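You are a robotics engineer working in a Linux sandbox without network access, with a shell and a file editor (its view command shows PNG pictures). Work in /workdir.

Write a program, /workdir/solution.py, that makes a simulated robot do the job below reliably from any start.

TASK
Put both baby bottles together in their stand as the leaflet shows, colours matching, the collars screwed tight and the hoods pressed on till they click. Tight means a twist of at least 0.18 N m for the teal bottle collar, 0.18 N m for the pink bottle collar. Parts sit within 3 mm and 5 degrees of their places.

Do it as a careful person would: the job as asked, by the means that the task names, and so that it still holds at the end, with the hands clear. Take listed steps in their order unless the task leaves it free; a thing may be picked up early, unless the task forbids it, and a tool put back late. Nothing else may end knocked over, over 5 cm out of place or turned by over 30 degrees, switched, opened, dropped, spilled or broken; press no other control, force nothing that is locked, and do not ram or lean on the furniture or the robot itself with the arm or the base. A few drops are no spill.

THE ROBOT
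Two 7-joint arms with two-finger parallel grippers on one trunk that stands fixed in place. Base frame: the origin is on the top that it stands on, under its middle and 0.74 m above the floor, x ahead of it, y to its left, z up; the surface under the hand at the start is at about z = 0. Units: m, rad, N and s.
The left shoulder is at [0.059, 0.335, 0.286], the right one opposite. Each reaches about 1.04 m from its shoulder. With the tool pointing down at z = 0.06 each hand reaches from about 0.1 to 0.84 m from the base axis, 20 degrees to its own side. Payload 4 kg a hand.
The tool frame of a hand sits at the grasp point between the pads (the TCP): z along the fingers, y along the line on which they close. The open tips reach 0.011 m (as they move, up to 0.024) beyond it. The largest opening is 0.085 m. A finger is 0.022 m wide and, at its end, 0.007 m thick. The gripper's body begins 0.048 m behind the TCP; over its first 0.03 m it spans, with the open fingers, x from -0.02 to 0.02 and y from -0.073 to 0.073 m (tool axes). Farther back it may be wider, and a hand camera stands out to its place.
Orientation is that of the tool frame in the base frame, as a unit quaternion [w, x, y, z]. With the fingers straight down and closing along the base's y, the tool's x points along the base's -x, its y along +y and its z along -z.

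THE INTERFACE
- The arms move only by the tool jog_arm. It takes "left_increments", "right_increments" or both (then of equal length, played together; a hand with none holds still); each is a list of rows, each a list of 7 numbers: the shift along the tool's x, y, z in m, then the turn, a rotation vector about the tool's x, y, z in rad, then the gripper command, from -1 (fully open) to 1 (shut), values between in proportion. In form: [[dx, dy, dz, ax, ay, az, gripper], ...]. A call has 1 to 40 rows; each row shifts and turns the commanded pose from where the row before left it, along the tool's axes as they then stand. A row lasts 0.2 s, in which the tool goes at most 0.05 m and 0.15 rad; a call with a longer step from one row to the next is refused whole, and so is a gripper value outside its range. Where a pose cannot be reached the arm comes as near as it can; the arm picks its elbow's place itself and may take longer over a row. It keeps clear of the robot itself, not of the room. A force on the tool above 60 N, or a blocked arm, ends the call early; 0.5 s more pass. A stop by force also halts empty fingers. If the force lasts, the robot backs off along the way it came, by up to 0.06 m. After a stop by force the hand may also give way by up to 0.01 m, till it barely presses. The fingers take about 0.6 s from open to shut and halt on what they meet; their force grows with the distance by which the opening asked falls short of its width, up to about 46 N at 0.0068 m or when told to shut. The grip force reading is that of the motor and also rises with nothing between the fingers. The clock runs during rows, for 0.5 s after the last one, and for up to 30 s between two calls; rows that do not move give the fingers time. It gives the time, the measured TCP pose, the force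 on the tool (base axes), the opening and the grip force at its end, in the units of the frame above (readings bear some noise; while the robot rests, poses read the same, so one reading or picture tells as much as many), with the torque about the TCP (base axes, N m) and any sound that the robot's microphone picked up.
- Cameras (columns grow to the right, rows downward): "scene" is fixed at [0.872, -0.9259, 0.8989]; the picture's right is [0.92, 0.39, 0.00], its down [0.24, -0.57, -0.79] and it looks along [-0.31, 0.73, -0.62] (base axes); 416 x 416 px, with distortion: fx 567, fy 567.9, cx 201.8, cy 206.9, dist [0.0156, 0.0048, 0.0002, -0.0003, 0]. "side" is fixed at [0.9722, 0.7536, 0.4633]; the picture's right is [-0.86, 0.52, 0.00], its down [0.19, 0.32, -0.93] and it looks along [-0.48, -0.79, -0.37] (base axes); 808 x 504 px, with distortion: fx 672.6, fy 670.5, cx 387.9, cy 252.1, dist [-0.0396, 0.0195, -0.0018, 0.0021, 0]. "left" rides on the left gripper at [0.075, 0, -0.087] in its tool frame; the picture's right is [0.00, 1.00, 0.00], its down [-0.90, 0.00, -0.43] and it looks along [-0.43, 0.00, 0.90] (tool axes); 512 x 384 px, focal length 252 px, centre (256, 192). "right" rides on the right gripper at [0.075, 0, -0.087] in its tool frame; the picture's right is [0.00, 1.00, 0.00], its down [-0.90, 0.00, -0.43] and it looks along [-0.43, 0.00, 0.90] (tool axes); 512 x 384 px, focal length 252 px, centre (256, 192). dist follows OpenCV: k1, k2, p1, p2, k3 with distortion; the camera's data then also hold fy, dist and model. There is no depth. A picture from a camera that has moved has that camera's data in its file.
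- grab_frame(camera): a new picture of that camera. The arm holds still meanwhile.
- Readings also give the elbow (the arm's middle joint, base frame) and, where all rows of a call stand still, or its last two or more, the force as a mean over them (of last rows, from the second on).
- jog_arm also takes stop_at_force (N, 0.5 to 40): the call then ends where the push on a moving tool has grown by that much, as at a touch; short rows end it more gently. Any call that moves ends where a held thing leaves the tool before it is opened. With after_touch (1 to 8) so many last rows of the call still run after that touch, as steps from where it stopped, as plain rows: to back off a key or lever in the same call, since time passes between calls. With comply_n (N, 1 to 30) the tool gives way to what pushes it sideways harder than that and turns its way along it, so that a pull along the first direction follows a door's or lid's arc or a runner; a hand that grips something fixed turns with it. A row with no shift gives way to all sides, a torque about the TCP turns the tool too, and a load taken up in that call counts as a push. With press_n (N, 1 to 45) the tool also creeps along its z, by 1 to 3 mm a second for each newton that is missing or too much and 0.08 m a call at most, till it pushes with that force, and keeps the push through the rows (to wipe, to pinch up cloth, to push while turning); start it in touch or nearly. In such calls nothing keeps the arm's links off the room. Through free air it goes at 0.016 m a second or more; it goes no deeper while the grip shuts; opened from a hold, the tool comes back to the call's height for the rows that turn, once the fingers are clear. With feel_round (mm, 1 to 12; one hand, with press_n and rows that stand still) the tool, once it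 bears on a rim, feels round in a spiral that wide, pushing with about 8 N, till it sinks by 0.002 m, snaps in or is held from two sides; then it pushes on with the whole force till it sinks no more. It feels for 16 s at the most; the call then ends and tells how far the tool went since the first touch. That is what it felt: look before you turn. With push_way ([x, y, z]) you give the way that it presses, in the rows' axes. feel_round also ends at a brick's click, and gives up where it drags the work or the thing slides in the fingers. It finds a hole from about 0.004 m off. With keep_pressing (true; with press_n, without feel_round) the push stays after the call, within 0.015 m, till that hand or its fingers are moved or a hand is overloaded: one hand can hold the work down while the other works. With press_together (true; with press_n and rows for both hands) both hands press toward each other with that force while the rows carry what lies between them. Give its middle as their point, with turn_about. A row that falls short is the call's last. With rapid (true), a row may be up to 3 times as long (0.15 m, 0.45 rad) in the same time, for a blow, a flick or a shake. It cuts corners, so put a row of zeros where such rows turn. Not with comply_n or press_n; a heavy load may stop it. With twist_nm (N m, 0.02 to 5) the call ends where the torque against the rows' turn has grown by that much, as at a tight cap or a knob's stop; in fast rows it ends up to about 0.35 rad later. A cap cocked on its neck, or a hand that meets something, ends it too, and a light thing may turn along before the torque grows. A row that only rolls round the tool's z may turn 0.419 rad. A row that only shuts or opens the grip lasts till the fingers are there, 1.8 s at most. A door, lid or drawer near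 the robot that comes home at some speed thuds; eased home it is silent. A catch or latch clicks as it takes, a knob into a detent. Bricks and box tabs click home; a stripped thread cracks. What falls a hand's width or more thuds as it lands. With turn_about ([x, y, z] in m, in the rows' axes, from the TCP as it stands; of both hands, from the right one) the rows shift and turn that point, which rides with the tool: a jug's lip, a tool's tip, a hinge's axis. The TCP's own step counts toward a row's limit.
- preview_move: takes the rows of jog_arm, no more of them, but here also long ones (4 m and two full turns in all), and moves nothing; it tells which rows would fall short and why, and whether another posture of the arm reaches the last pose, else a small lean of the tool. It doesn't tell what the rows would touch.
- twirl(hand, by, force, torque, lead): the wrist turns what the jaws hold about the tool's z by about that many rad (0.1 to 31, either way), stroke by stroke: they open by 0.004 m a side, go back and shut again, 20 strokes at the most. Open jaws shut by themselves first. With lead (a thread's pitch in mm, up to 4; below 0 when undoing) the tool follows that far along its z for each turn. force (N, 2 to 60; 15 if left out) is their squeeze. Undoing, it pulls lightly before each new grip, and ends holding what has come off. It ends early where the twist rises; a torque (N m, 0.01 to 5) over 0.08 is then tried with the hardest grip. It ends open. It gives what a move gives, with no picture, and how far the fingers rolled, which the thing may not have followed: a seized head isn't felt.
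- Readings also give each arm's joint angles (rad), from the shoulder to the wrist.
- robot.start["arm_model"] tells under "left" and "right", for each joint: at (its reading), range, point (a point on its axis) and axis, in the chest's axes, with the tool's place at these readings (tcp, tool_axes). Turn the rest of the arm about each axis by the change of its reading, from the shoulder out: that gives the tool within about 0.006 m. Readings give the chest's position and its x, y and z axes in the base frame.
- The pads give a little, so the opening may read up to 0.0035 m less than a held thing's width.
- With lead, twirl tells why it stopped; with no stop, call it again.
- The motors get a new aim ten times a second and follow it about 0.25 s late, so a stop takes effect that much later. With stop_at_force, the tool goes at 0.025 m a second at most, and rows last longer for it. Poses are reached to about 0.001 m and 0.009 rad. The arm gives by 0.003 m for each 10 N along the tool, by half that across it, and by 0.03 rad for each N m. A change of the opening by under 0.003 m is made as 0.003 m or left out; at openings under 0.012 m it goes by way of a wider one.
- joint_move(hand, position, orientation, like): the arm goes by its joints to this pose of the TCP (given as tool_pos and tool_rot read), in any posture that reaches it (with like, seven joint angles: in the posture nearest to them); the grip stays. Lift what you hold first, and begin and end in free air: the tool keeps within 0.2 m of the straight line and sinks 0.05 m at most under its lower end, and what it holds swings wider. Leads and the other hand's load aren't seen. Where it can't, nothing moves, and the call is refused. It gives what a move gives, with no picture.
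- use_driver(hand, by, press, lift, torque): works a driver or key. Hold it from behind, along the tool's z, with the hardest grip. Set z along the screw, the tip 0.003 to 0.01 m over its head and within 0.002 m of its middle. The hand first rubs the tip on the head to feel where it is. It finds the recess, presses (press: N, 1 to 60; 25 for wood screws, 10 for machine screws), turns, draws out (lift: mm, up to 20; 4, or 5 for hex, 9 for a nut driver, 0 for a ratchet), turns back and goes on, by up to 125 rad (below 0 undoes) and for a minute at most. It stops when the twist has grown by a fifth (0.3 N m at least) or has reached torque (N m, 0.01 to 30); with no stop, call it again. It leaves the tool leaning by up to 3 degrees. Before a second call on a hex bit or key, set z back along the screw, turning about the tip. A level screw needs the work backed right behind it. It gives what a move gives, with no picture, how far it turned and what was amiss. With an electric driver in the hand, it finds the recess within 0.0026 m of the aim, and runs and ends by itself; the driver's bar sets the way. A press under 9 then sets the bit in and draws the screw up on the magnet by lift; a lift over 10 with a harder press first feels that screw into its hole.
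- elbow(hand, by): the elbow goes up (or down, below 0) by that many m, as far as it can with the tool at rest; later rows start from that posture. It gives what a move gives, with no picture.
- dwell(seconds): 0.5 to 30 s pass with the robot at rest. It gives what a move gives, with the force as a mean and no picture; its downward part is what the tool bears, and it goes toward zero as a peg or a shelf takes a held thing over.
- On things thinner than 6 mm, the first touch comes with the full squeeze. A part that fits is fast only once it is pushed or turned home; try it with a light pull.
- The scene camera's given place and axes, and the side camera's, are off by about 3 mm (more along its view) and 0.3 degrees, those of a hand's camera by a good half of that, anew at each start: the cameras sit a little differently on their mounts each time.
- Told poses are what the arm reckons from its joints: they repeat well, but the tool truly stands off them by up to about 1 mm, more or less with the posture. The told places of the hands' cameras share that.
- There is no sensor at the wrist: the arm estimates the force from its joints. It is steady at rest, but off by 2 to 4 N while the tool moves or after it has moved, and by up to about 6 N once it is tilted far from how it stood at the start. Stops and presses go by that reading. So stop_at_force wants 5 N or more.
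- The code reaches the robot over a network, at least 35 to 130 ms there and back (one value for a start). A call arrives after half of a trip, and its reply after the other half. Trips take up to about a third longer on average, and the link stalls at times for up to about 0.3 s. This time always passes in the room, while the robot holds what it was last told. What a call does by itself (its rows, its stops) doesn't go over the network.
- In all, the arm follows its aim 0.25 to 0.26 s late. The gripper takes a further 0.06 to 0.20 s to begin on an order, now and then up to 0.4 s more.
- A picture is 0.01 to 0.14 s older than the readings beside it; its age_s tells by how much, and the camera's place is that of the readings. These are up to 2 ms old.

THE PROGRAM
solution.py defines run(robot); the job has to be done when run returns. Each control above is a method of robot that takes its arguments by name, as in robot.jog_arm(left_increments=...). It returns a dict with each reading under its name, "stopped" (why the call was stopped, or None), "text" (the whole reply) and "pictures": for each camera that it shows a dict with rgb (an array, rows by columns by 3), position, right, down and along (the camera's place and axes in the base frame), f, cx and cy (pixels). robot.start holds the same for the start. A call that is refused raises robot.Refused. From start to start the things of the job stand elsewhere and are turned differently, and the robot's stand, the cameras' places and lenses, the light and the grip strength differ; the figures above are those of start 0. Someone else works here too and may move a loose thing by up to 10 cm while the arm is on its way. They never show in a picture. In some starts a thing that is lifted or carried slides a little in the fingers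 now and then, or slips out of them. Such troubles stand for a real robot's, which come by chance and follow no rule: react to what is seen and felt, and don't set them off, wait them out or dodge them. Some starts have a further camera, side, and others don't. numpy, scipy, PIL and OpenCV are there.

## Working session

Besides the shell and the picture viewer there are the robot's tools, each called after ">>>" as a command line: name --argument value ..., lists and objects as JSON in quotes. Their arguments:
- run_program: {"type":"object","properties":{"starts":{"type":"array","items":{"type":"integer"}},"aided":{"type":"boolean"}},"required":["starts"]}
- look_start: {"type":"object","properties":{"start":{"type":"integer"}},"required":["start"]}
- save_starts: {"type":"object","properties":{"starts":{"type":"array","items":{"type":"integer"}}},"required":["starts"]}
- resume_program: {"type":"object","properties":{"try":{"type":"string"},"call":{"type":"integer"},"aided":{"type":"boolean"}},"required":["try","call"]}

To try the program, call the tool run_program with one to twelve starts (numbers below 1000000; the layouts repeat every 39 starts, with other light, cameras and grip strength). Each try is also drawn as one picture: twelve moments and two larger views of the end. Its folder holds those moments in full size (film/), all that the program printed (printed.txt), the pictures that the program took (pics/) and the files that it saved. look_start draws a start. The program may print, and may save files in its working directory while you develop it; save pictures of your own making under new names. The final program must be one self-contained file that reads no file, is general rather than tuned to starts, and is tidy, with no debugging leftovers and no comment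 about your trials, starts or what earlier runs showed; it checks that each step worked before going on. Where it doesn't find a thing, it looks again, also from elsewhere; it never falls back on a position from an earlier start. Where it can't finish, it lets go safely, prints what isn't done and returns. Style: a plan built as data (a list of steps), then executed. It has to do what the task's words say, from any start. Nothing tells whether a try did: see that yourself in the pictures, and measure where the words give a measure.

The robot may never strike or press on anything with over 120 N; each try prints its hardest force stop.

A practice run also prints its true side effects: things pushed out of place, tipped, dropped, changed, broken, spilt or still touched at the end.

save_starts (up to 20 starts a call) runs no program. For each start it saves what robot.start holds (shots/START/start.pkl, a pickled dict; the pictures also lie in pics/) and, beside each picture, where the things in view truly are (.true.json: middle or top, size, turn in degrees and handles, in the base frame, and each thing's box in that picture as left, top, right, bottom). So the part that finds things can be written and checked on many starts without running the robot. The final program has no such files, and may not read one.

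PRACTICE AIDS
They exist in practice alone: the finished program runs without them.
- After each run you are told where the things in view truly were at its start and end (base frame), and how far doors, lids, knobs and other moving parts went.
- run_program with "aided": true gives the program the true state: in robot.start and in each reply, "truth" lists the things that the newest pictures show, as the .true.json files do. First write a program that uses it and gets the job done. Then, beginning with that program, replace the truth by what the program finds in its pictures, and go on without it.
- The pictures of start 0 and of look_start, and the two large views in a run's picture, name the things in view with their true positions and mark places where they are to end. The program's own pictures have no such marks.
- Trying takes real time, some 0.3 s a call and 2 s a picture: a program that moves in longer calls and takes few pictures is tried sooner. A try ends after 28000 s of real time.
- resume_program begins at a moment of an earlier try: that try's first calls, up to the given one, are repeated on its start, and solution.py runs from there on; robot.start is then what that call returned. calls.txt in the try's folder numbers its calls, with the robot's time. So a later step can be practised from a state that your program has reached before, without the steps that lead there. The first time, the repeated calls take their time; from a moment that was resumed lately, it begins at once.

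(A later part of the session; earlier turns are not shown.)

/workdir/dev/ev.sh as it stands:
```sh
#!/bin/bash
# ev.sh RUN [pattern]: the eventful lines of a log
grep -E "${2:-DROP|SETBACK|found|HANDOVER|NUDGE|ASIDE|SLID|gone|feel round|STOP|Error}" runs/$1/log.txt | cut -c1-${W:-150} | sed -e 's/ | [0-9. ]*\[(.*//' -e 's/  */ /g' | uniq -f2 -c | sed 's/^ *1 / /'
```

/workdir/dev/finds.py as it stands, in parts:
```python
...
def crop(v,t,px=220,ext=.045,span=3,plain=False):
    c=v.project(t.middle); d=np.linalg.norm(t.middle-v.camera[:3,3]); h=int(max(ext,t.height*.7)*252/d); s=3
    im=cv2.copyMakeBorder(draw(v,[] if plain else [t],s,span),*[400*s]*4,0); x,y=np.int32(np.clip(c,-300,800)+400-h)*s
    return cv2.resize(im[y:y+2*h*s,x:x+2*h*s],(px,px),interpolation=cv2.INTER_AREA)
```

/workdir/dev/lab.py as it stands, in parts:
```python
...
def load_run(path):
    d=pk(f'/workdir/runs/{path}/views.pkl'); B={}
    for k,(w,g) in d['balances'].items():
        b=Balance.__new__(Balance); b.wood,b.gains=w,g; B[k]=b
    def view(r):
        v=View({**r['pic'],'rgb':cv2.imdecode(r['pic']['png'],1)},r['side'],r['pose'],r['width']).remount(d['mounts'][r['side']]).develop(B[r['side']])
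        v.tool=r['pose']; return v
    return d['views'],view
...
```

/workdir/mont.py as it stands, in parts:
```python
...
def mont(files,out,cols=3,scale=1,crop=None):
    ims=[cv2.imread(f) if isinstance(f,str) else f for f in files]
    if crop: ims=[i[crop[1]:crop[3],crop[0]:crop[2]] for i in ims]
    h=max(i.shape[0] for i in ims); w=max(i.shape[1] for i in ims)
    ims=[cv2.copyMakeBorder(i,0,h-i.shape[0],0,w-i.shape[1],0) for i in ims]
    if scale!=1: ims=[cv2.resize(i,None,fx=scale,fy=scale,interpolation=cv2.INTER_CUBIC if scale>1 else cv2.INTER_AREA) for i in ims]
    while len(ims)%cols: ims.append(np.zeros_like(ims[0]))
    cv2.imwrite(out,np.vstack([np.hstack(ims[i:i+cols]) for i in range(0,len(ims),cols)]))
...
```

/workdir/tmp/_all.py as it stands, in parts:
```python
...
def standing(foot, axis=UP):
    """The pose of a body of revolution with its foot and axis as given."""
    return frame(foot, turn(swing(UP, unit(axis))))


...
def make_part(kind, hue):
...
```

>>> run_program --starts '[1011,1012,1013,1014]' --aided true

```text
start 1011: the program ran to its end; ended at 1324 s after 790 calls; force stops 0; side effects: none; picture: runs/025_start1011/film.png
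truly, at the start (base frame, m): bottle stand middle [0.538, -0.037, 0.015], turned 114.0 degrees; teal baby bottle middle [0.508, -0.224, 0.058], turned -83.0 degrees; bottle vent middle [0.435, -0.32, 0.063], turned 90.0 degrees; bottle nipple middle [0.402, -0.262, 0.03], turned -166.0 degrees; pink baby bottle middle [0.416, 0.127, 0.058], turned 139.0 degrees; bottle vent middle [0.43, 0.253, 0.063], turned 98.0 degrees; bottle nipple middle [0.524, 0.313, 0.03], turned 22.0 degrees; teal bottle collar middle [0.603, -0.224, 0.02], turned -88.0 degrees; teal bottle hood middle [0.652, -0.355, 0.031], turned 89.0 degrees; pink bottle collar middle [0.516, 0.23, 0.02], turned -167.0 degrees; pink bottle hood middle [0.639, 0.241, 0.034], turned -164.0 degrees; right bottle parts board middle [0.521, 0.215, 0.041], turned 98.0 degrees; left bottle parts board middle [0.52, -0.27, 0.041], turned 90.0 degrees; baby bottle leaflet middle [0.209, -0.026, 0.133], turned 87.0 degrees; small laundry bin middle [0.345, 0.485, 0.038], turned 90.0 degrees; orange t-shirt middle [0.333, 0.492, 0.033], its own corners (two of the hem, then the upper outer ends) [[0.388, 0.523, 0.006], [0.377, 0.457, 0.006], [0.352, 0.408, 0.008], [0.305, 0.516, 0.005]], the middle of its top edge [0.333, 0.43, 0.031], 21% lying open
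truly, at the end (base frame, m): bottle stand middle [0.54, -0.037, 0.015], turned 114.0 degrees; teal baby bottle middle [0.562, -0.087, 0.056], turned -127.0 degrees; bottle vent middle [0.563, -0.087, 0.079], turned -68.0 degrees; bottle nipple middle [0.563, -0.087, 0.128], turned 2.0 degrees; pink baby bottle middle [0.517, 0.013, 0.056], turned 24.0 degrees; bottle vent middle [0.517, 0.013, 0.079], turned -122.0 degrees; bottle nipple middle [0.517, 0.013, 0.128], turned 111.0 degrees; teal bottle collar middle [0.562, -0.087, 0.104], turned -131.0 degrees; teal bottle hood middle [0.562, -0.087, 0.133], turned 117.0 degrees; pink bottle collar middle [0.517, 0.013, 0.104], turned 104.0 degrees; pink bottle hood middle [0.517, 0.013, 0.133], turned 7.0 degrees; orange t-shirt middle [0.333, 0.492, 0.033], its own corners (two of the hem, then the upper outer ends) [[0.388, 0.523, 0.006], [0.377, 0.457, 0.006], [0.352, 0.408, 0.008], [0.305, 0.516, 0.005]], the middle of its top edge [0.333, 0.43, 0.031], 21% lying open; small laundry bin middle [0.345, 0.485, 0.038], turned 90.0 degrees; left bottle parts board middle [0.52, -0.27, 0.041], turned 90.0 degrees; right bottle parts board middle [0.522, 0.209, 0.041], turned 99.0 degrees
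setback: the pink bottle slipped out of the fingers
setback: the teal bottle slipped out of the fingers
setback: the pink vent slipped out of the fingers
setback: the teal vent slipped out of the fingers
setback: the pink nipple slipped out of the fingers
setback: the teal nipple slipped out of the fingers
setback: the pink collar slipped out of the fingers
setback: the teal collar slipped out of the fingers
setback: the pink hood slipped out of the fingers
setback: the teal hood slipped out of the fingers
done: both bottles are put together

start 1012: the program ran to its end; ended at 2164 s after 1137 calls; force stops 0; side effects: none; picture: runs/025_start1012/film.png
truly, at the start (base frame, m): bottle stand middle [0.531, -0.114, 0.015], turned -83.0 degrees; teal baby bottle middle [0.395, -0.315, 0.058], turned 156.0 degrees; bottle vent middle [0.435, -0.42, 0.063], turned 90.0 degrees; bottle nipple middle [0.655, -0.476, 0.026], turned 21.0 degrees; pink baby bottle middle [0.492, 0.079, 0.058], turned 178.0 degrees; bottle vent middle [0.452, 0.176, 0.063], turned 89.0 degrees; bottle nipple middle [0.55, 0.237, 0.027], turned -141.0 degrees; teal bottle collar middle [0.53, -0.325, 0.02], turned 90.0 degrees; teal bottle hood middle [0.615, -0.317, 0.034], turned 138.0 degrees; pink bottle collar middle [0.623, 0.151, 0.02], turned 89.0 degrees; pink bottle hood middle [0.664, 0.228, 0.03], turned -101.0 degrees; right bottle parts board middle [0.536, 0.124, 0.041], turned 89.0 degrees; left bottle parts board middle [0.52, -0.37, 0.041], turned 90.0 degrees; baby bottle leaflet middle [0.224, -0.054, 0.133], turned 93.0 degrees; small laundry bin middle [0.345, 0.385, 0.038], turned 90.0 degrees; orange t-shirt middle [0.333, 0.392, 0.033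], its own corners (two of the hem, then the upper outer ends) [[0.388, 0.423, 0.006], [0.377, 0.357, 0.006], [0.352, 0.308, 0.008], [0.305, 0.416, 0.005]], the middle of its top edge [0.333, 0.33, 0.031], 21% lying open
truly, at the end (base frame, m): bottle stand middle [0.531, -0.115, 0.015], turned -82.0 degrees; teal baby bottle middle [0.524, -0.061, 0.056], turned 178.0 degrees; bottle vent middle [0.525, -0.06, 0.08], turned 21.0 degrees; bottle nipple middle [0.55, 0.241, 0.026], turned -88.0 degrees; pink baby bottle middle [0.537, -0.161, 0.06], turned 161.0 degrees; bottle vent middle [0.536, -0.156, 0.083], turned -85.0 degrees; bottle nipple middle [0.533, -0.146, 0.131], turned 168.0 degrees; teal bottle collar middle [0.53, -0.323, 0.02], turned 78.0 degrees; teal bottle hood middle [0.615, -0.317, 0.034], turned 138.0 degrees; pink bottle collar middle [0.534, -0.15, 0.114], turned 164.0 degrees; pink bottle hood middle [0.664, 0.228, 0.03], turned -101.0 degrees; orange t-shirt middle [0.333, 0.392, 0.033], its own corners (two of the hem, then the upper outer ends) [[0.388, 0.423, 0.006], [0.377, 0.357, 0.006], [0.352, 0.308, 0.008], [0.305, 0.416, 0.005]], the middle of its top edge [0.333, 0.33, 0.031], 21% lying open; small laundry bin middle [0.345, 0.385, 0.038], turned 90.0 degrees; left bottle parts board middle [0.52, -0.37, 0.041], turned 90.0 degrees
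setback: the pink bottle slipped out of the fingers
setback: the teal bottle slipped out of the fingers
setback: the pink vent slipped out of the fingers
setback: the teal vent slipped out of the fingers
setback: the pink nipple slipped out of the fingers
setback: the teal nipple slipped out of the fingers
setback: the pink collar slipped out of the fingers
setback: the pink collar doesn't sit in its place
setback: the pink nipple doesn't sit in its place
setback: there is no way to set the pink nipple down
setback: the pink nipple doesn't go in
setback: the pink vent doesn't sit in its place
setback: there is no way to get at the pink vent
setback: there is no way to get at the pink vent
setback: there is no way to get at the pink vent
setback: there is no way to get at the pink vent
setback: there is no way to get at the pink vent
setback: there is no way to get at the pink vent
setback: there is no way to get at the pink vent
setback: there is no way to get at the pink vent
setback: there is no way to get at the pink vent
setback: the teal nipple doesn't sit in its place
setback: the teal nipple isn't where it was
setback: the teal nipple isn't where it was
setback: the teal vent doesn't sit in its place
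setback: the teal vent isn't where it was
setback: the teal vent is nowhere to be seen
setback: the teal vent is nowhere to be seen
setback: the teal vent is nowhere to be seen
setback: the fingers met no teal vent
setback: the teal vent isn't where it was
setback: the teal vent is nowhere to be seen
setback: the teal vent is nowhere to be seen
setback: the teal vent is nowhere to be seen
not done: set in the pink vent; check the pink vent; set in the teal vent; check the teal vent; set in the pink nipple; check the pink nipple; set in the teal nipple; check the teal nipple; set in the pink collar; check the pink collar; screw tight the pink collar; set in the teal collar; check the teal collar; screw tight the teal collar; set in the pink hood; check the pink hood; press on the pink hood; set in the teal hood; check the teal hood; press on the teal hood

start 1013: the program ran to its end; ended at 1880 s after 1211 calls; force stops 0; side effects: pink hood on the floor; picture: runs/025_start1013/film.png
truly, at the start (base frame, m): bottle stand middle [0.499, -0.101, 0.015], turned -51.0 degrees; teal baby bottle middle [0.411, -0.274, 0.058], turned 118.0 degrees; bottle vent middle [0.426, -0.414, 0.063], turned 92.0 degrees; bottle nipple middle [0.542, -0.393, 0.03], turned 100.0 degrees; pink baby bottle middle [0.442, 0.055, 0.058], turned -70.0 degrees; bottle vent middle [0.435, 0.18, 0.063], turned 90.0 degrees; bottle nipple middle [0.506, 0.152, 0.03], turned -9.0 degrees; teal bottle collar middle [0.588, -0.262, 0.02], turned -153.0 degrees; teal bottle hood middle [0.654, -0.465, 0.03], turned -166.0 degrees; pink bottle collar middle [0.547, 0.074, 0.02], turned -77.0 degrees; pink bottle hood middle [0.582, 0.223, 0.034], turned 38.0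 degrees; left bottle parts board middle [0.509, -0.362, 0.041], turned 92.0 degrees; baby bottle leaflet middle [0.218, -0.018, 0.133], turned 91.0 degrees; right bottle parts board middle [0.52, 0.13, 0.041], turned 90.0 degrees; orange t-shirt middle [0.333, 0.392, 0.033], its own corners (two of the hem, then the upper outer ends) [[0.388, 0.423, 0.006], [0.377, 0.357, 0.006], [0.352, 0.308, 0.008], [0.305, 0.416, 0.005]], the middle of its top edge [0.333, 0.33, 0.031], 21% lying open; small laundry bin middle [0.345, 0.385, 0.038], turned 90.0 degrees
truly, at the end (base frame, m): bottle stand middle [0.502, -0.103, 0.015], turned -51.0 degrees; teal baby bottle middle [0.468, -0.061, 0.056], turned 147.0 degrees; bottle vent middle [0.468, -0.06, 0.079], turned 113.0 degrees; bottle nipple middle [0.468, -0.06, 0.128], turned 179.0 degrees; pink baby bottle middle [0.536, -0.145, 0.056], turned 51.0 degrees; bottle vent middle [0.536, -0.145, 0.079], turned -104.0 degrees; bottle nipple middle [0.536, -0.145, 0.128], turned -88.0 degrees; teal bottle collar middle [0.468, -0.061, 0.104], turned -174.0 degrees; teal bottle hood middle [0.468, -0.061, 0.133], turned -17.0 degrees; pink bottle collar middle [0.536, -0.145, 0.104], turned -134.0 degrees; pink bottle hood middle [0.854, 0.089, -0.715], turned 173.0 degrees; orange t-shirt middle [0.333, 0.392, 0.033], its own corners (two of the hem, then the upper outer ends) [[0.388, 0.423, 0.006], [0.377, 0.357, 0.006], [0.352, 0.308, 0.008], [0.305, 0.416, 0.005]], the middle of its top edge [0.333, 0.33, 0.031], 21% lying open; small laundry bin middle [0.345, 0.385, 0.038], turned 90.0 degrees; left bottle parts board middle [0.509, -0.362, 0.041], turned 92.0 degrees
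setback: the pink bottle slipped out of the fingers
setback: the teal bottle slipped out of the fingers
setback: the pink vent slipped out of the fingers
setback: the teal vent slipped out of the fingers
setback: the teal vent slipped out of the fingers
setback: the pink nipple slipped out of the fingers
setback: the pink nipple slipped out of the fingers
setback: the teal nipple slipped out of the fingers
setback: the pink collar slipped out of the fingers
setback: the teal collar slipped out of the fingers
setback: the pink hood slipped out of the fingers
setback: the pink hood is nowhere to be seen
setback: the pink hood is nowhere to be seen
setback: the pink hood is nowhere to be seen
setback: the pink hood is nowhere to be seen
setback: the pink hood is nowhere to be seen
setback: the pink hood is nowhere to be seen
setback: the pink hood is nowhere to be seen
setback: the pink hood is nowhere to be seen
setback: the pink hood is nowhere to be seen
setback: the teal hood slipped out of the fingers
setback: the teal hood has slid in the fingers
not done: set in the pink hood; check the pink hood; press on the pink hood

start 1014: the program ran to its end; ended at 2001 s after 1287 calls; force stops 0; side effects: teal hood on the floor; picture: runs/025_start1014/film.png
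truly, at the start (base frame, m): bottle stand middle [0.457, 0.046, 0.015], turned 135.0 degrees; teal baby bottle middle [0.359, -0.176, 0.058], turned -18.0 degrees; bottle vent middle [0.371, -0.316, 0.063], turned 85.0 degrees; bottle nipple middle [0.445, -0.157, 0.026], turned 178.0 degrees; pink baby bottle middle [0.45, 0.368, 0.058], turned -179.0 degrees; bottle vent middle [0.355, 0.345, 0.063], turned 90.0 degrees; bottle nipple middle [0.45, 0.292, 0.03], turned 95.0 degrees; teal bottle collar middle [0.529, -0.183, 0.02], turned 151.0 degrees; teal bottle hood middle [0.58, -0.281, 0.034], turned -124.0 degrees; pink bottle collar middle [0.529, 0.31, 0.02], turned 170.0 degrees; pink bottle hood middle [0.578, 0.215, 0.031], turned -131.0 degrees; left bottle parts board middle [0.46, -0.273, 0.041], turned 85.0 degrees; right bottle parts board middle [0.439, 0.295, 0.041], turned 90.0 degrees; baby bottle leaflet middle [0.185, -0.025, 0.133], turned 89.0 degrees; small laundry bin middle [0.295, 0.535, 0.038], turned 90.0 degrees; orange t-shirt middle [0.283, 0.542, 0.033], its own corners (two of the hem, then the upper outer ends) [[0.338, 0.573, 0.006], [0.327, 0.507, 0.006], [0.302, 0.458, 0.008], [0.255, 0.566, 0.005]], the middle of its top edge [0.283, 0.48, 0.031], 21% lying open
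truly, at the end (base frame, m): bottle stand middle [0.46, 0.045, 0.015], turned 134.0 degrees; teal baby bottle middle [0.497, 0.005, 0.056], turned 12.0 degrees; bottle vent middle [0.497, 0.006, 0.079], turned -176.0 degrees; bottle nipple middle [0.497, 0.006, 0.128], turned 143.0 degrees; pink baby bottle middle [0.423, 0.085, 0.056], turned -130.0 degrees; bottle vent middle [0.423, 0.085, 0.08], turned 137.0 degrees; bottle nipple middle [0.521, 0.169, 0.012], turned 111.0 degrees; teal bottle collar middle [0.497, 0.005, 0.104], turned 68.0 degrees; teal bottle hood middle [1.132, -0.56, -0.712], turned -133.0 degrees; pink bottle collar middle [0.423, 0.085, 0.102], turned 176.0 degrees; pink bottle hood middle [0.423, 0.085, 0.131], turned -32.0 degrees; orange t-shirt middle [0.283, 0.542, 0.033], its own corners (two of the hem, then the upper outer ends) [[0.338, 0.573, 0.006], [0.327, 0.507, 0.006], [0.302, 0.458, 0.008], [0.255, 0.566, 0.005]], the middle of its top edge [0.283, 0.48, 0.031], 21% lying open; small laundry bin middle [0.295, 0.535, 0.038], turned 90.0 degrees; right bottle parts board middle [0.439, 0.295, 0.041], turned 90.0 degrees; left bottle parts board middle [0.46, -0.273, 0.041], turned 85.0 degrees
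setback: the pink bottle slipped out of the fingers
setback: the teal bottle slipped out of the fingers
setback: the teal bottle slipped out of the fingers
setback: the pink vent slipped out of the fingers
setback: the teal vent slipped out of the fingers
setback: the pink nipple slipped out of the fingers
setback: the teal nipple isn't where it was
setback: the teal nipple slipped out of the fingers
setback: the teal nipple slipped out of the fingers
setback: the pink collar slipped out of the fingers
setback: the teal collar slipped out of the fingers
setback: the teal collar slipped out of the fingers
setback: the pink hood slipped out of the fingers
setback: the teal hood slipped out of the fingers
setback: the teal hood is nowhere to be seen
setback: the teal hood is nowhere to be seen
setback: the teal hood is nowhere to be seen
setback: the teal hood is nowhere to be seen
setback: the teal hood is nowhere to be seen
setback: the teal hood is nowhere to be seen
setback: the teal hood is nowhere to be seen
setback: the teal hood is nowhere to be seen
setback: the teal hood is nowhere to be seen
not done: set in the teal hood; check the teal hood; press on the teal hood
```

```bash
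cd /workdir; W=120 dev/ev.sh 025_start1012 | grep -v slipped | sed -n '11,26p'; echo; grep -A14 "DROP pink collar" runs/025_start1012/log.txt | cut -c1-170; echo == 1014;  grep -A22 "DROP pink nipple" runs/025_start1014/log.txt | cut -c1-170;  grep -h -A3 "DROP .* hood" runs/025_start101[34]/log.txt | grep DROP
```

```text
  377.7 #237 found loose [ 0.437 -0.072 0.014] err 1.3 1.2 -0.5 tilt 76/77
  394.2 #247 HANDOVER right
  471.1 #285 DROP pink nipple row 10 of 14 [ 0.593 -0.033 0.153]
  507.1 #308 found loose [ 0.605 -0.22 0.012] err 1.9 1.0 0.3 tilt 112/111
  528.5 #322 HANDOVER right
  609.2 #364 DROP teal nipple row 2 of 4 [0.514 0.043 0.157]
  641.2 #387 found loose [0.51 0.043 0.03 ] err -0.1 -0.8 0.1 tilt 0/0
  702.7 #425 DROP pink collar row 3 of 12 [0.602 0.115 0.192]
  732.5 #447 found loose [0.627 0.141 0.019] err 0.2 -1.1 -0.6 tilt 0/0
  790.2 #471 SETBACK the pink collar doesn't sit in its place
  817.2 #491 SETBACK the pink nipple doesn't sit in its place
  819.6 #494 ASIDE right
  847.3 #514 found loose [ 0.527 -0.061 0.129] err 1.8 1.5 0.8 tilt 0/0
  871.0 #529 SETBACK there is no way to set the pink nipple down
  874.5 #533 ASIDE right
  918.4 #557 SETBACK the pink nipple doesn't go in

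 702.7 #425   DROP pink collar row 3 of 12 [0.602 0.115 0.192]
 702.7 #426    HEARD ['heard: thud']
 704.8 #426 SETBACK the pink collar slipped out of the fingers | 0.91 0.91 0.87 [(0.0688, 0.0), (0.06, 0.0)]
 710.0 #431 SET_IN pink collar lost
 710.0 #431   find pink collar
 721.4 #439   seat False 0.35 18 fit err -80.8 -301.6 88.4 tilt 15/0 off [ 7.2 10.  -2.1]
 732.5 #447   track True 0 ghosts
 732.5 #447   found loose [0.627 0.141 0.019] err 0.2 -1.1 -0.6 tilt 0/0
 732.5 #447   grasp op 20 left yaw -152 lean 12 rows 4 girth 0.055 slant 12
 741.1 #451   confirm pink collar 2 err 0.1 -1.1 -0.6 tilt 0/0 0.96 0.95
 741.1 #451   grasp op 20 left yaw -161 lean 12 rows 4 girth 0.055 slant 12
 748.0 #453   confirm pink collar 3 err 0.2 -1.1 -0.5 tilt 0/0 0.92 0.87
 752.0 #455   feel short 1.0 F [ 0.3  0.  -0.8]
 765.1 #461   in hand 2 err 0.1 -0.0 0.4 tilt 0/0 unmoved 0.51 best 0.70 of 18 err 0.3 -1.9 -0.0 tilt 2/0 w 0.0536 gf 37.5
 765.1 #461   confirm stand 2 err 1.0 -1.8 0.0 tilt 0/0 0.84 0.97
== 1014
 468.2 #304   DROP pink nipple row 6 of 8 [0.436 0.116 0.166]
 470.9 #305 SETBACK the pink nipple slipped out of the fingers | 0.83 0.83 0.76 [(0.0461, 0.1), (0.0612, 0.1)]
 475.9 #310 SET_IN pink nipple lost
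 475.9 #310   find pink nipple
 485.2 #318   seat False 0.02 5 fit err -104.0 -85.6 116.2 tilt 3/111 off [-0.8 -1.2  0.2]
 496.3 #326   track False 1 ghosts
 526.4 #343   square left [ 0.2  0.2  0.6  1.5 -0.1  1.4  0.2] [-0.5  0.2 -0.2  1.5  0.   1.4 -0. ]
 535.0 #351   track True 1 ghosts
 535.0 #351   found loose [ 0.444 -0.158  0.028] err -0.7 -1.3 2.3 tilt 17/19
 535.0 #351   grasp op 20 right yaw -90 lean 17 rows 7 girth 0.032 slant 0
 538.8 #355   confirm pink nipple 2 err -1.0 -0.8 2.2 tilt 17/19 0.08 0.81
 538.8 #355   grasp op 20 right yaw -94 lean 17 rows 4 girth 0.032 slant 0
 541.5 #357   confirm pink nipple 3 err -0.9 -0.6 1.5 tilt 18/19 0.00 0.83
 545.4 #359   feel short 0.7 F [-1.6 -0.1  0.1]
 553.1 #366   seat True 0.94 130 fit err -0.0 -0.0 0.8 tilt 0/0 off [-0.8  0.3  1.3]
 558.1 #370   confirm stand 2 err -0.3 -1.1 0.0 tilt 0/0 0.97 0.97
 558.1 #370   stack [-0.   0.5 -0. ] 0.85 err 0.6 -0.9 -0.5 tilt 0/0
 560.9 #371   lower right slant 0
 565.9 #374   feel short 3.4 F [-1.5 -0.3  6.3] foot z 107.4
 571.7 #380   seat True 0.87 112 fit err -0.8 -0.9 1.4 tilt 0/0 off [-0.4  0.4  1.4]
 571.7 #380 SET_IN teal nipple loose
 571.7 #380   grasp op 20 right yaw -106 lean 19 rows 8 girth 0.032 slant 0
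 576.0 #384 SETBACK the teal nipple isn't where it was | 0.05 0.04 0.06 [(0.06, 0.2), (0.0848, 0.0)]
1093.2 #711   DROP pink hood row 4 of 8 [0.587 0.066 0.184]
1711.6 #1117   DROP teal hood row 1 of 10 [ 0.631 -0.434  0.153]
1234.1 #800   DROP pink hood row 4 of 5 [0.476 0.179 0.217]
1375.5 #881   DROP teal hood row 2 of 11 [ 0.571 -0.227  0.162]
```

```bash
cd /workdir && awk '$1>765 && $1<848' runs/025_start1012/log.txt | cut -c1-150; echo == 1014;  awk '$1>576 && $1<800' runs/025_start1014/log.txt | grep -E "find|found|track|seat |SET_IN|DROP|SETB|in hand|feel short.*foot|STOP" | cut -c1-130; python3 - <<'EOF'
from dev.finds import *
ims=[]
R,view=load_run('025_start1012')
for r in R:
    if 465<r['call']<472 or 486<r['call']<492:
        t=make_part('collar','pink'); t.pose=standing([.536,-.16,.1]); ims.append(crop(view(r),t,260,.07,plain=True))
R,view=load_run('025_start1014')
for r in R:
    if 311<r['call']<327:
        t=make_part('nipple','pink'); t.pose=standing([.521,.169,-.009]); ims.append(crop(view(r),t,260,.07,plain=True))
mont(ims[:10],'tmp/m.png',5)
EOF
```

```text
 765.1 #461   in hand 2 err 0.1 -0.0 0.4 tilt 0/0 unmoved 0.51 best 0.70 of 18 err 0.3 -1.9 -0.0 tilt 2/0 w 0.0536 gf 37.5
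 765.1 #461   confirm stand 2 err 1.0 -1.8 0.0 tilt 0/0 0.84 0.97
 765.1 #461   stack [-0.  -0.4 -0. ] 0.76 err -0.1 -1.8 -0.0 tilt 0/0
 771.4 #462   lower left slant 12
 778.8 #465   feel short 3.1 F [-0.9  1.   4.2] foot z 100.0
 790.2 #471   seat False 0.91 145 fit err -0.5 -0.3 0.2 tilt 11/0 off [-0.4  0.1 -0.3]
 790.2 #471 SETBACK the pink collar doesn't sit in its place | 0.97 0.76 0.91 [(0.0752, 0.1), (0.07, 0.1)]
 795.5 #476 SET_IN pink collar loose
 801.5 #477   grasp op 20 right yaw -164 lean 11 rows 8 girth 0.055 slant 0
 805.6 #481   confirm pink collar 2 err 1.4 1.5 0.5 tilt 6/0 0.91 0.93
 805.6 #481   grasp op 20 right yaw -156 lean 6 rows 2 girth 0.055 slant 0
 807.1 #483   confirm pink collar 3 err 1.3 1.4 0.3 tilt 3/0 0.92 0.91
 811.2 #485   feel short 1.1 F [ 0.8 -1.2  0.1]
 817.2 #491   seat False 0.01 2 fit err 14.8 -107.1 -0.3 tilt 7/0 off [ 0.9  1.3 -0.3]
 817.2 #491 SETBACK the pink nipple doesn't sit in its place | 0.92 0.91 0.01 [(0.0852, 0.1), (0.0544, 37.6)]
 819.6 #494 SET_IN pink nipple lost
 819.6 #494   ASIDE right
 824.4 #496   feel short 1.7 F [-0.8  1.3  1.3] foot z 101.2
 826.9 #498   find pink nipple
 836.1 #506   seat False 0.28 74 fit err 2.7 1.3 -0.2 tilt 2/0 off [ 1.8  0.7 -0.2]
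 847.3 #514   track True 0 ghosts
 847.3 #514   found loose [ 0.527 -0.061  0.129] err 1.8 1.5 0.8 tilt 0/0
 847.3 #514   grasp op 20 right yaw -149 lean 0 rows 6 girth 0.032 slant 0
== 1014
 581.5 #389 SET_IN teal nipple lost
 581.5 #389   find teal nipple
 591.7 #397   seat False 0.14 9 fit err 78.9 -77.5 0.1 tilt 5/0 off [1.1 1.2 0.1]
 603.8 #405   track False 1 ghosts
 640.3 #429   track True 1 ghosts
 640.3 #429   found loose [0.418 0.084 0.129] err 0.3 -1.1 1.4 tilt 0/0
 655.6 #443   seat True 0.94 120 fit err 1.0 -0.7 0.8 tilt 1/0 off [ 0.3 -0.9  1.3]
 655.6 #443   DROP teal nipple row 0 of 1 [ 0.441 -0.089  0.186]
 657.1 #444 SETBACK the teal nipple slipped out of the fingers | 0.92 0.94 0.94 [(0.0456, 0.1), (0.0848, 0.0)]
 661.9 #449 SET_IN teal nipple lost
 661.9 #449   find teal nipple
 675.0 #458   seat False 0.22 14 fit err -0.4 67.2 116.3 tilt 4/111 off [ 3.9 -1.   0.2]
 687.3 #466   track True 0 ghosts
 687.3 #466   found loose [ 0.499 -0.063  0.012] err -1.1 -0.7 0.5 tilt 113/111
 734.3 #487 SETBACK the teal nipple slipped out of the fingers | 0.27 0.21 0.52 [(0.026, 0.9), (0.0612, 0.1)]
 741.1 #493 SET_IN teal nipple lost
 741.1 #493   find teal nipple
 757.2 #502   seat False 0.02 1 fit err 40.4 121.2 115.6 tilt 3/111 off [ 4.7 -3.  -0.4]
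 768.7 #510   track True 0 ghosts
 768.7 #510   found loose [ 0.459 -0.119  0.013] err -1.4 -0.8 1.2 tilt 110/111
```

View /workdir/tmp/m.png

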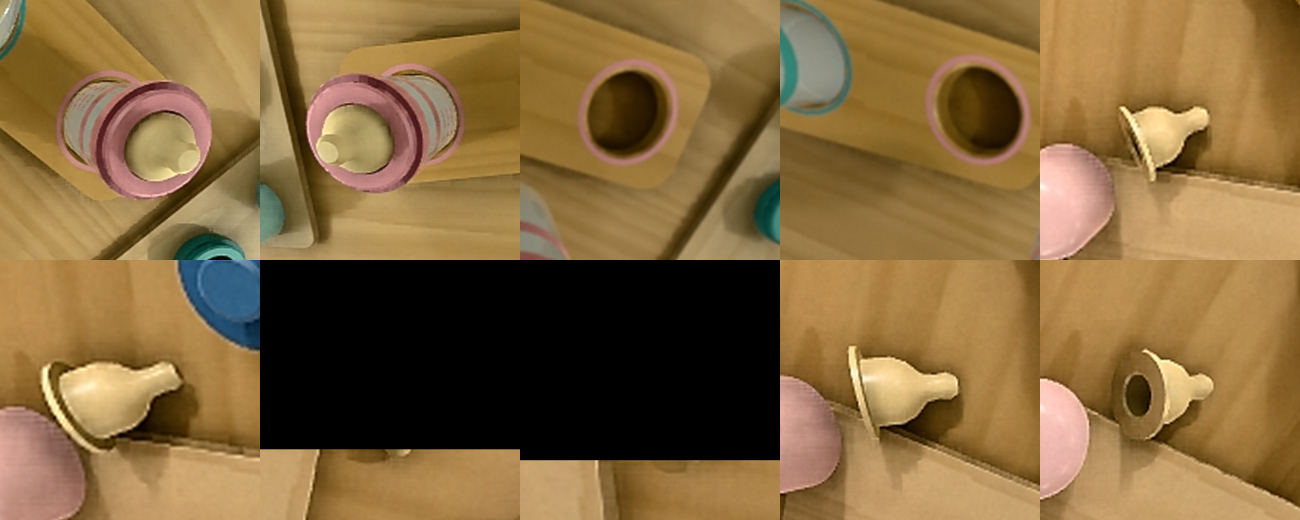

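```bash
cd /workdir && for f in runs/02[1-5]*/log.txt; do awk -v f=${f:5:13} '/slipped/ && prev2 !~ /DROP/ && prev !~ /DROP/ && prev3 !~ /DROP/ {print f; print "   " substr(prev3,1,90); print "   " substr(prev2,1,90); print "   " substr(prev,1,90); print "   " substr($0,1,140)} {prev3=prev2; prev2=prev; prev=$0}' $f; done | sed 's/  */ /g; s/the commanded.*//; s/out of the fingers | [0-9. ]*//' | grep -v "HEARD" | awk '/^02/{printf "\n"} {printf "%s |", $0}' | cut -c1-330
```

```text
021_start1000 | 72.2 #53 in hand err 1.2 1.6 -0.1 tilt 0/0 0.55 0.55 0.55 0.75 0.39 0.24 0.28 0.70 w 0 | 74.3 #55 STOP stopped in row 4 (right hand): the held thing left the tool; the comman | 76.0 #55 SETBACK the teal bottle slipped [(0.0724, 0.0), (0.032, 0.1)] |
021_start1000 | 104.0 #78 in hand err -0.6 0.2 0.1 tilt 65/65 0.42 0.40 0.42 0.69 0.41 0.40 0.14 0.74 w | 106.2 #80 STOP stopped in row 7 (right hand): the held thing left the tool; the comman | 108.7 #80 SETBACK the teal bottle slipped [(0.0824, 0.0), (0.032, 0.1)] |
021_start1002 | 246.9 #192 in hand err -0.5 -1.2 2.6 tilt 2/0 0.24 0.28 0.28 0.27 0.30 0.06 0.03 0.40 w | 248.8 #194 STOP stopped in row 7 (right hand): the held thing left the tool; the comma | 251.2 #194 SETBACK the teal nipple slipped [(0.0729, 0.2), (0.0253, 0.0)] |
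021_start1007 | 34.7 #24 feel short 0.6 F [-1. -0.5 -0.7] | 36.0 #26 in hand err -0.3 -0.3 1.6 tilt 90/90 0.72 0.73 0.73 0.78 0.75 0.72 0.77 0.74  | 36.0 #27 STOP stopped in row 6 (left hand): the held thing left the tool; the command | 38.0 #27 SETBACK the pink bottle slipped [(0.0324, 0.1), (0.0852, 0.1)] |
023_start1002 | 102.2 #53 feel short 0.4 F [0.7 0.1 0.9] | 105.2 #56 STOP stopped in row 5 (right hand): the held thing left the tool; the comman | 106.9 #56 SETBACK the teal bottle slipped [(0.0725, 0.2), (0.032, 0.0)] |
024_start1010 | 849.1 #500 feel short 0.4 F [ 2.2 -1.6 1.6] | 852.2 #503 STOP stopped in row 5 (right hand): the held thing left the tool; the comma | 853.8 #503 SETBACK the teal collar slipped [(0.0852, 0.0), (0.0352, 0.2)] |
024_start1012 | 579.9 #355 HANDOVER left | 600.9 #362 feel short 0.5 F [ 0.7 -5.7 -0.6] | 601.9 #364 STOP stopped in row 1 (right hand): the held thing left the tool; the comma | 602.7 #364 SETBACK the teal nipple slipped [(0.0616, 0.1), (0.026, 0.4)] |
024_start1012 | 987.3 #583 stack [ 1.6 -0.3 -0. ] 0.73 err 1.7 -1.1 0.0 tilt 0/0 | 991.5 #584 lower left slant 12 | 1000.3 #588 STOP stopped in row 3 (left hand): the held thing left the tool; the comman | 1001.2 #588 SETBACK the pink collar slipped [(0.0348, 0.0), (0.0852, 0.0)] |
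025_start1013 | 364.4 #241 confirm teal vent 3 err 0.9 -2.5 54.7 tilt 178/0 0.68 0.75 | 368.2 #243 feel short 0.7 F [ 0.5 -0.2 0.7] | 369.4 #245 STOP stopped in row 3 (right hand): the held thing left the tool; the comma | 370.4 #245 SETBACK the teal vent slipped [(0.0595, 0.1), (0.0351, 0.0)] |
025_start1013 | 528.7 #354 seat True 0.94 133 fit err 0.4 -1.5 1.2 tilt 1/0 off [ 0.4 -0.9 1.8] | 528.7 #354 HANDOVER right | 552.7 #361 feel short 0.3 F [ 0.8 1.4 -1.3] | 557.1 #364 SETBACK the pink nipple slipped [(0.026, 0.7), (0.0616, 0.0)] |
025_start1014 | 167.2 #115 feel short 0.6 F [1. 1.6 1.3] | 170.2 #117 HANDOVER left | 170.2 #118 STOP stopped in row 6 (left hand): the held thing left the tool; the comman | 172.2 #118 SETBACK the teal bottle slipped [(0.032, 0.1), (0.0757, 0.0)] |
025_start1014 | 701.5 #474 feel short 0.7 F [-1. -0.4 0.3] | 711.0 #478 HANDOVER right | 732.2 #485 feel short 1.0 F [-2.7 3.9 -0.2] | 734.3 #487 SETBACK the teal nipple slipped [(0.026, 0.9), (0.0612, 0.1)] |
025_start1014 | 1028.8 #664 confirm teal collar 3 err -1.9 -0.1 -0.6 tilt 0/0 0.86 0.83 | 1032.9 #666 feel short 1.0 F [-0.6 0.1 -0.4] | 1034.1 #668 STOP stopped in row 6 (right hand): the held thing left the tool; the comma | 1035.8 #668 SETBACK the teal collar slipped [(0.0757, 0.0), (0.0352, 0.0)] |
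```

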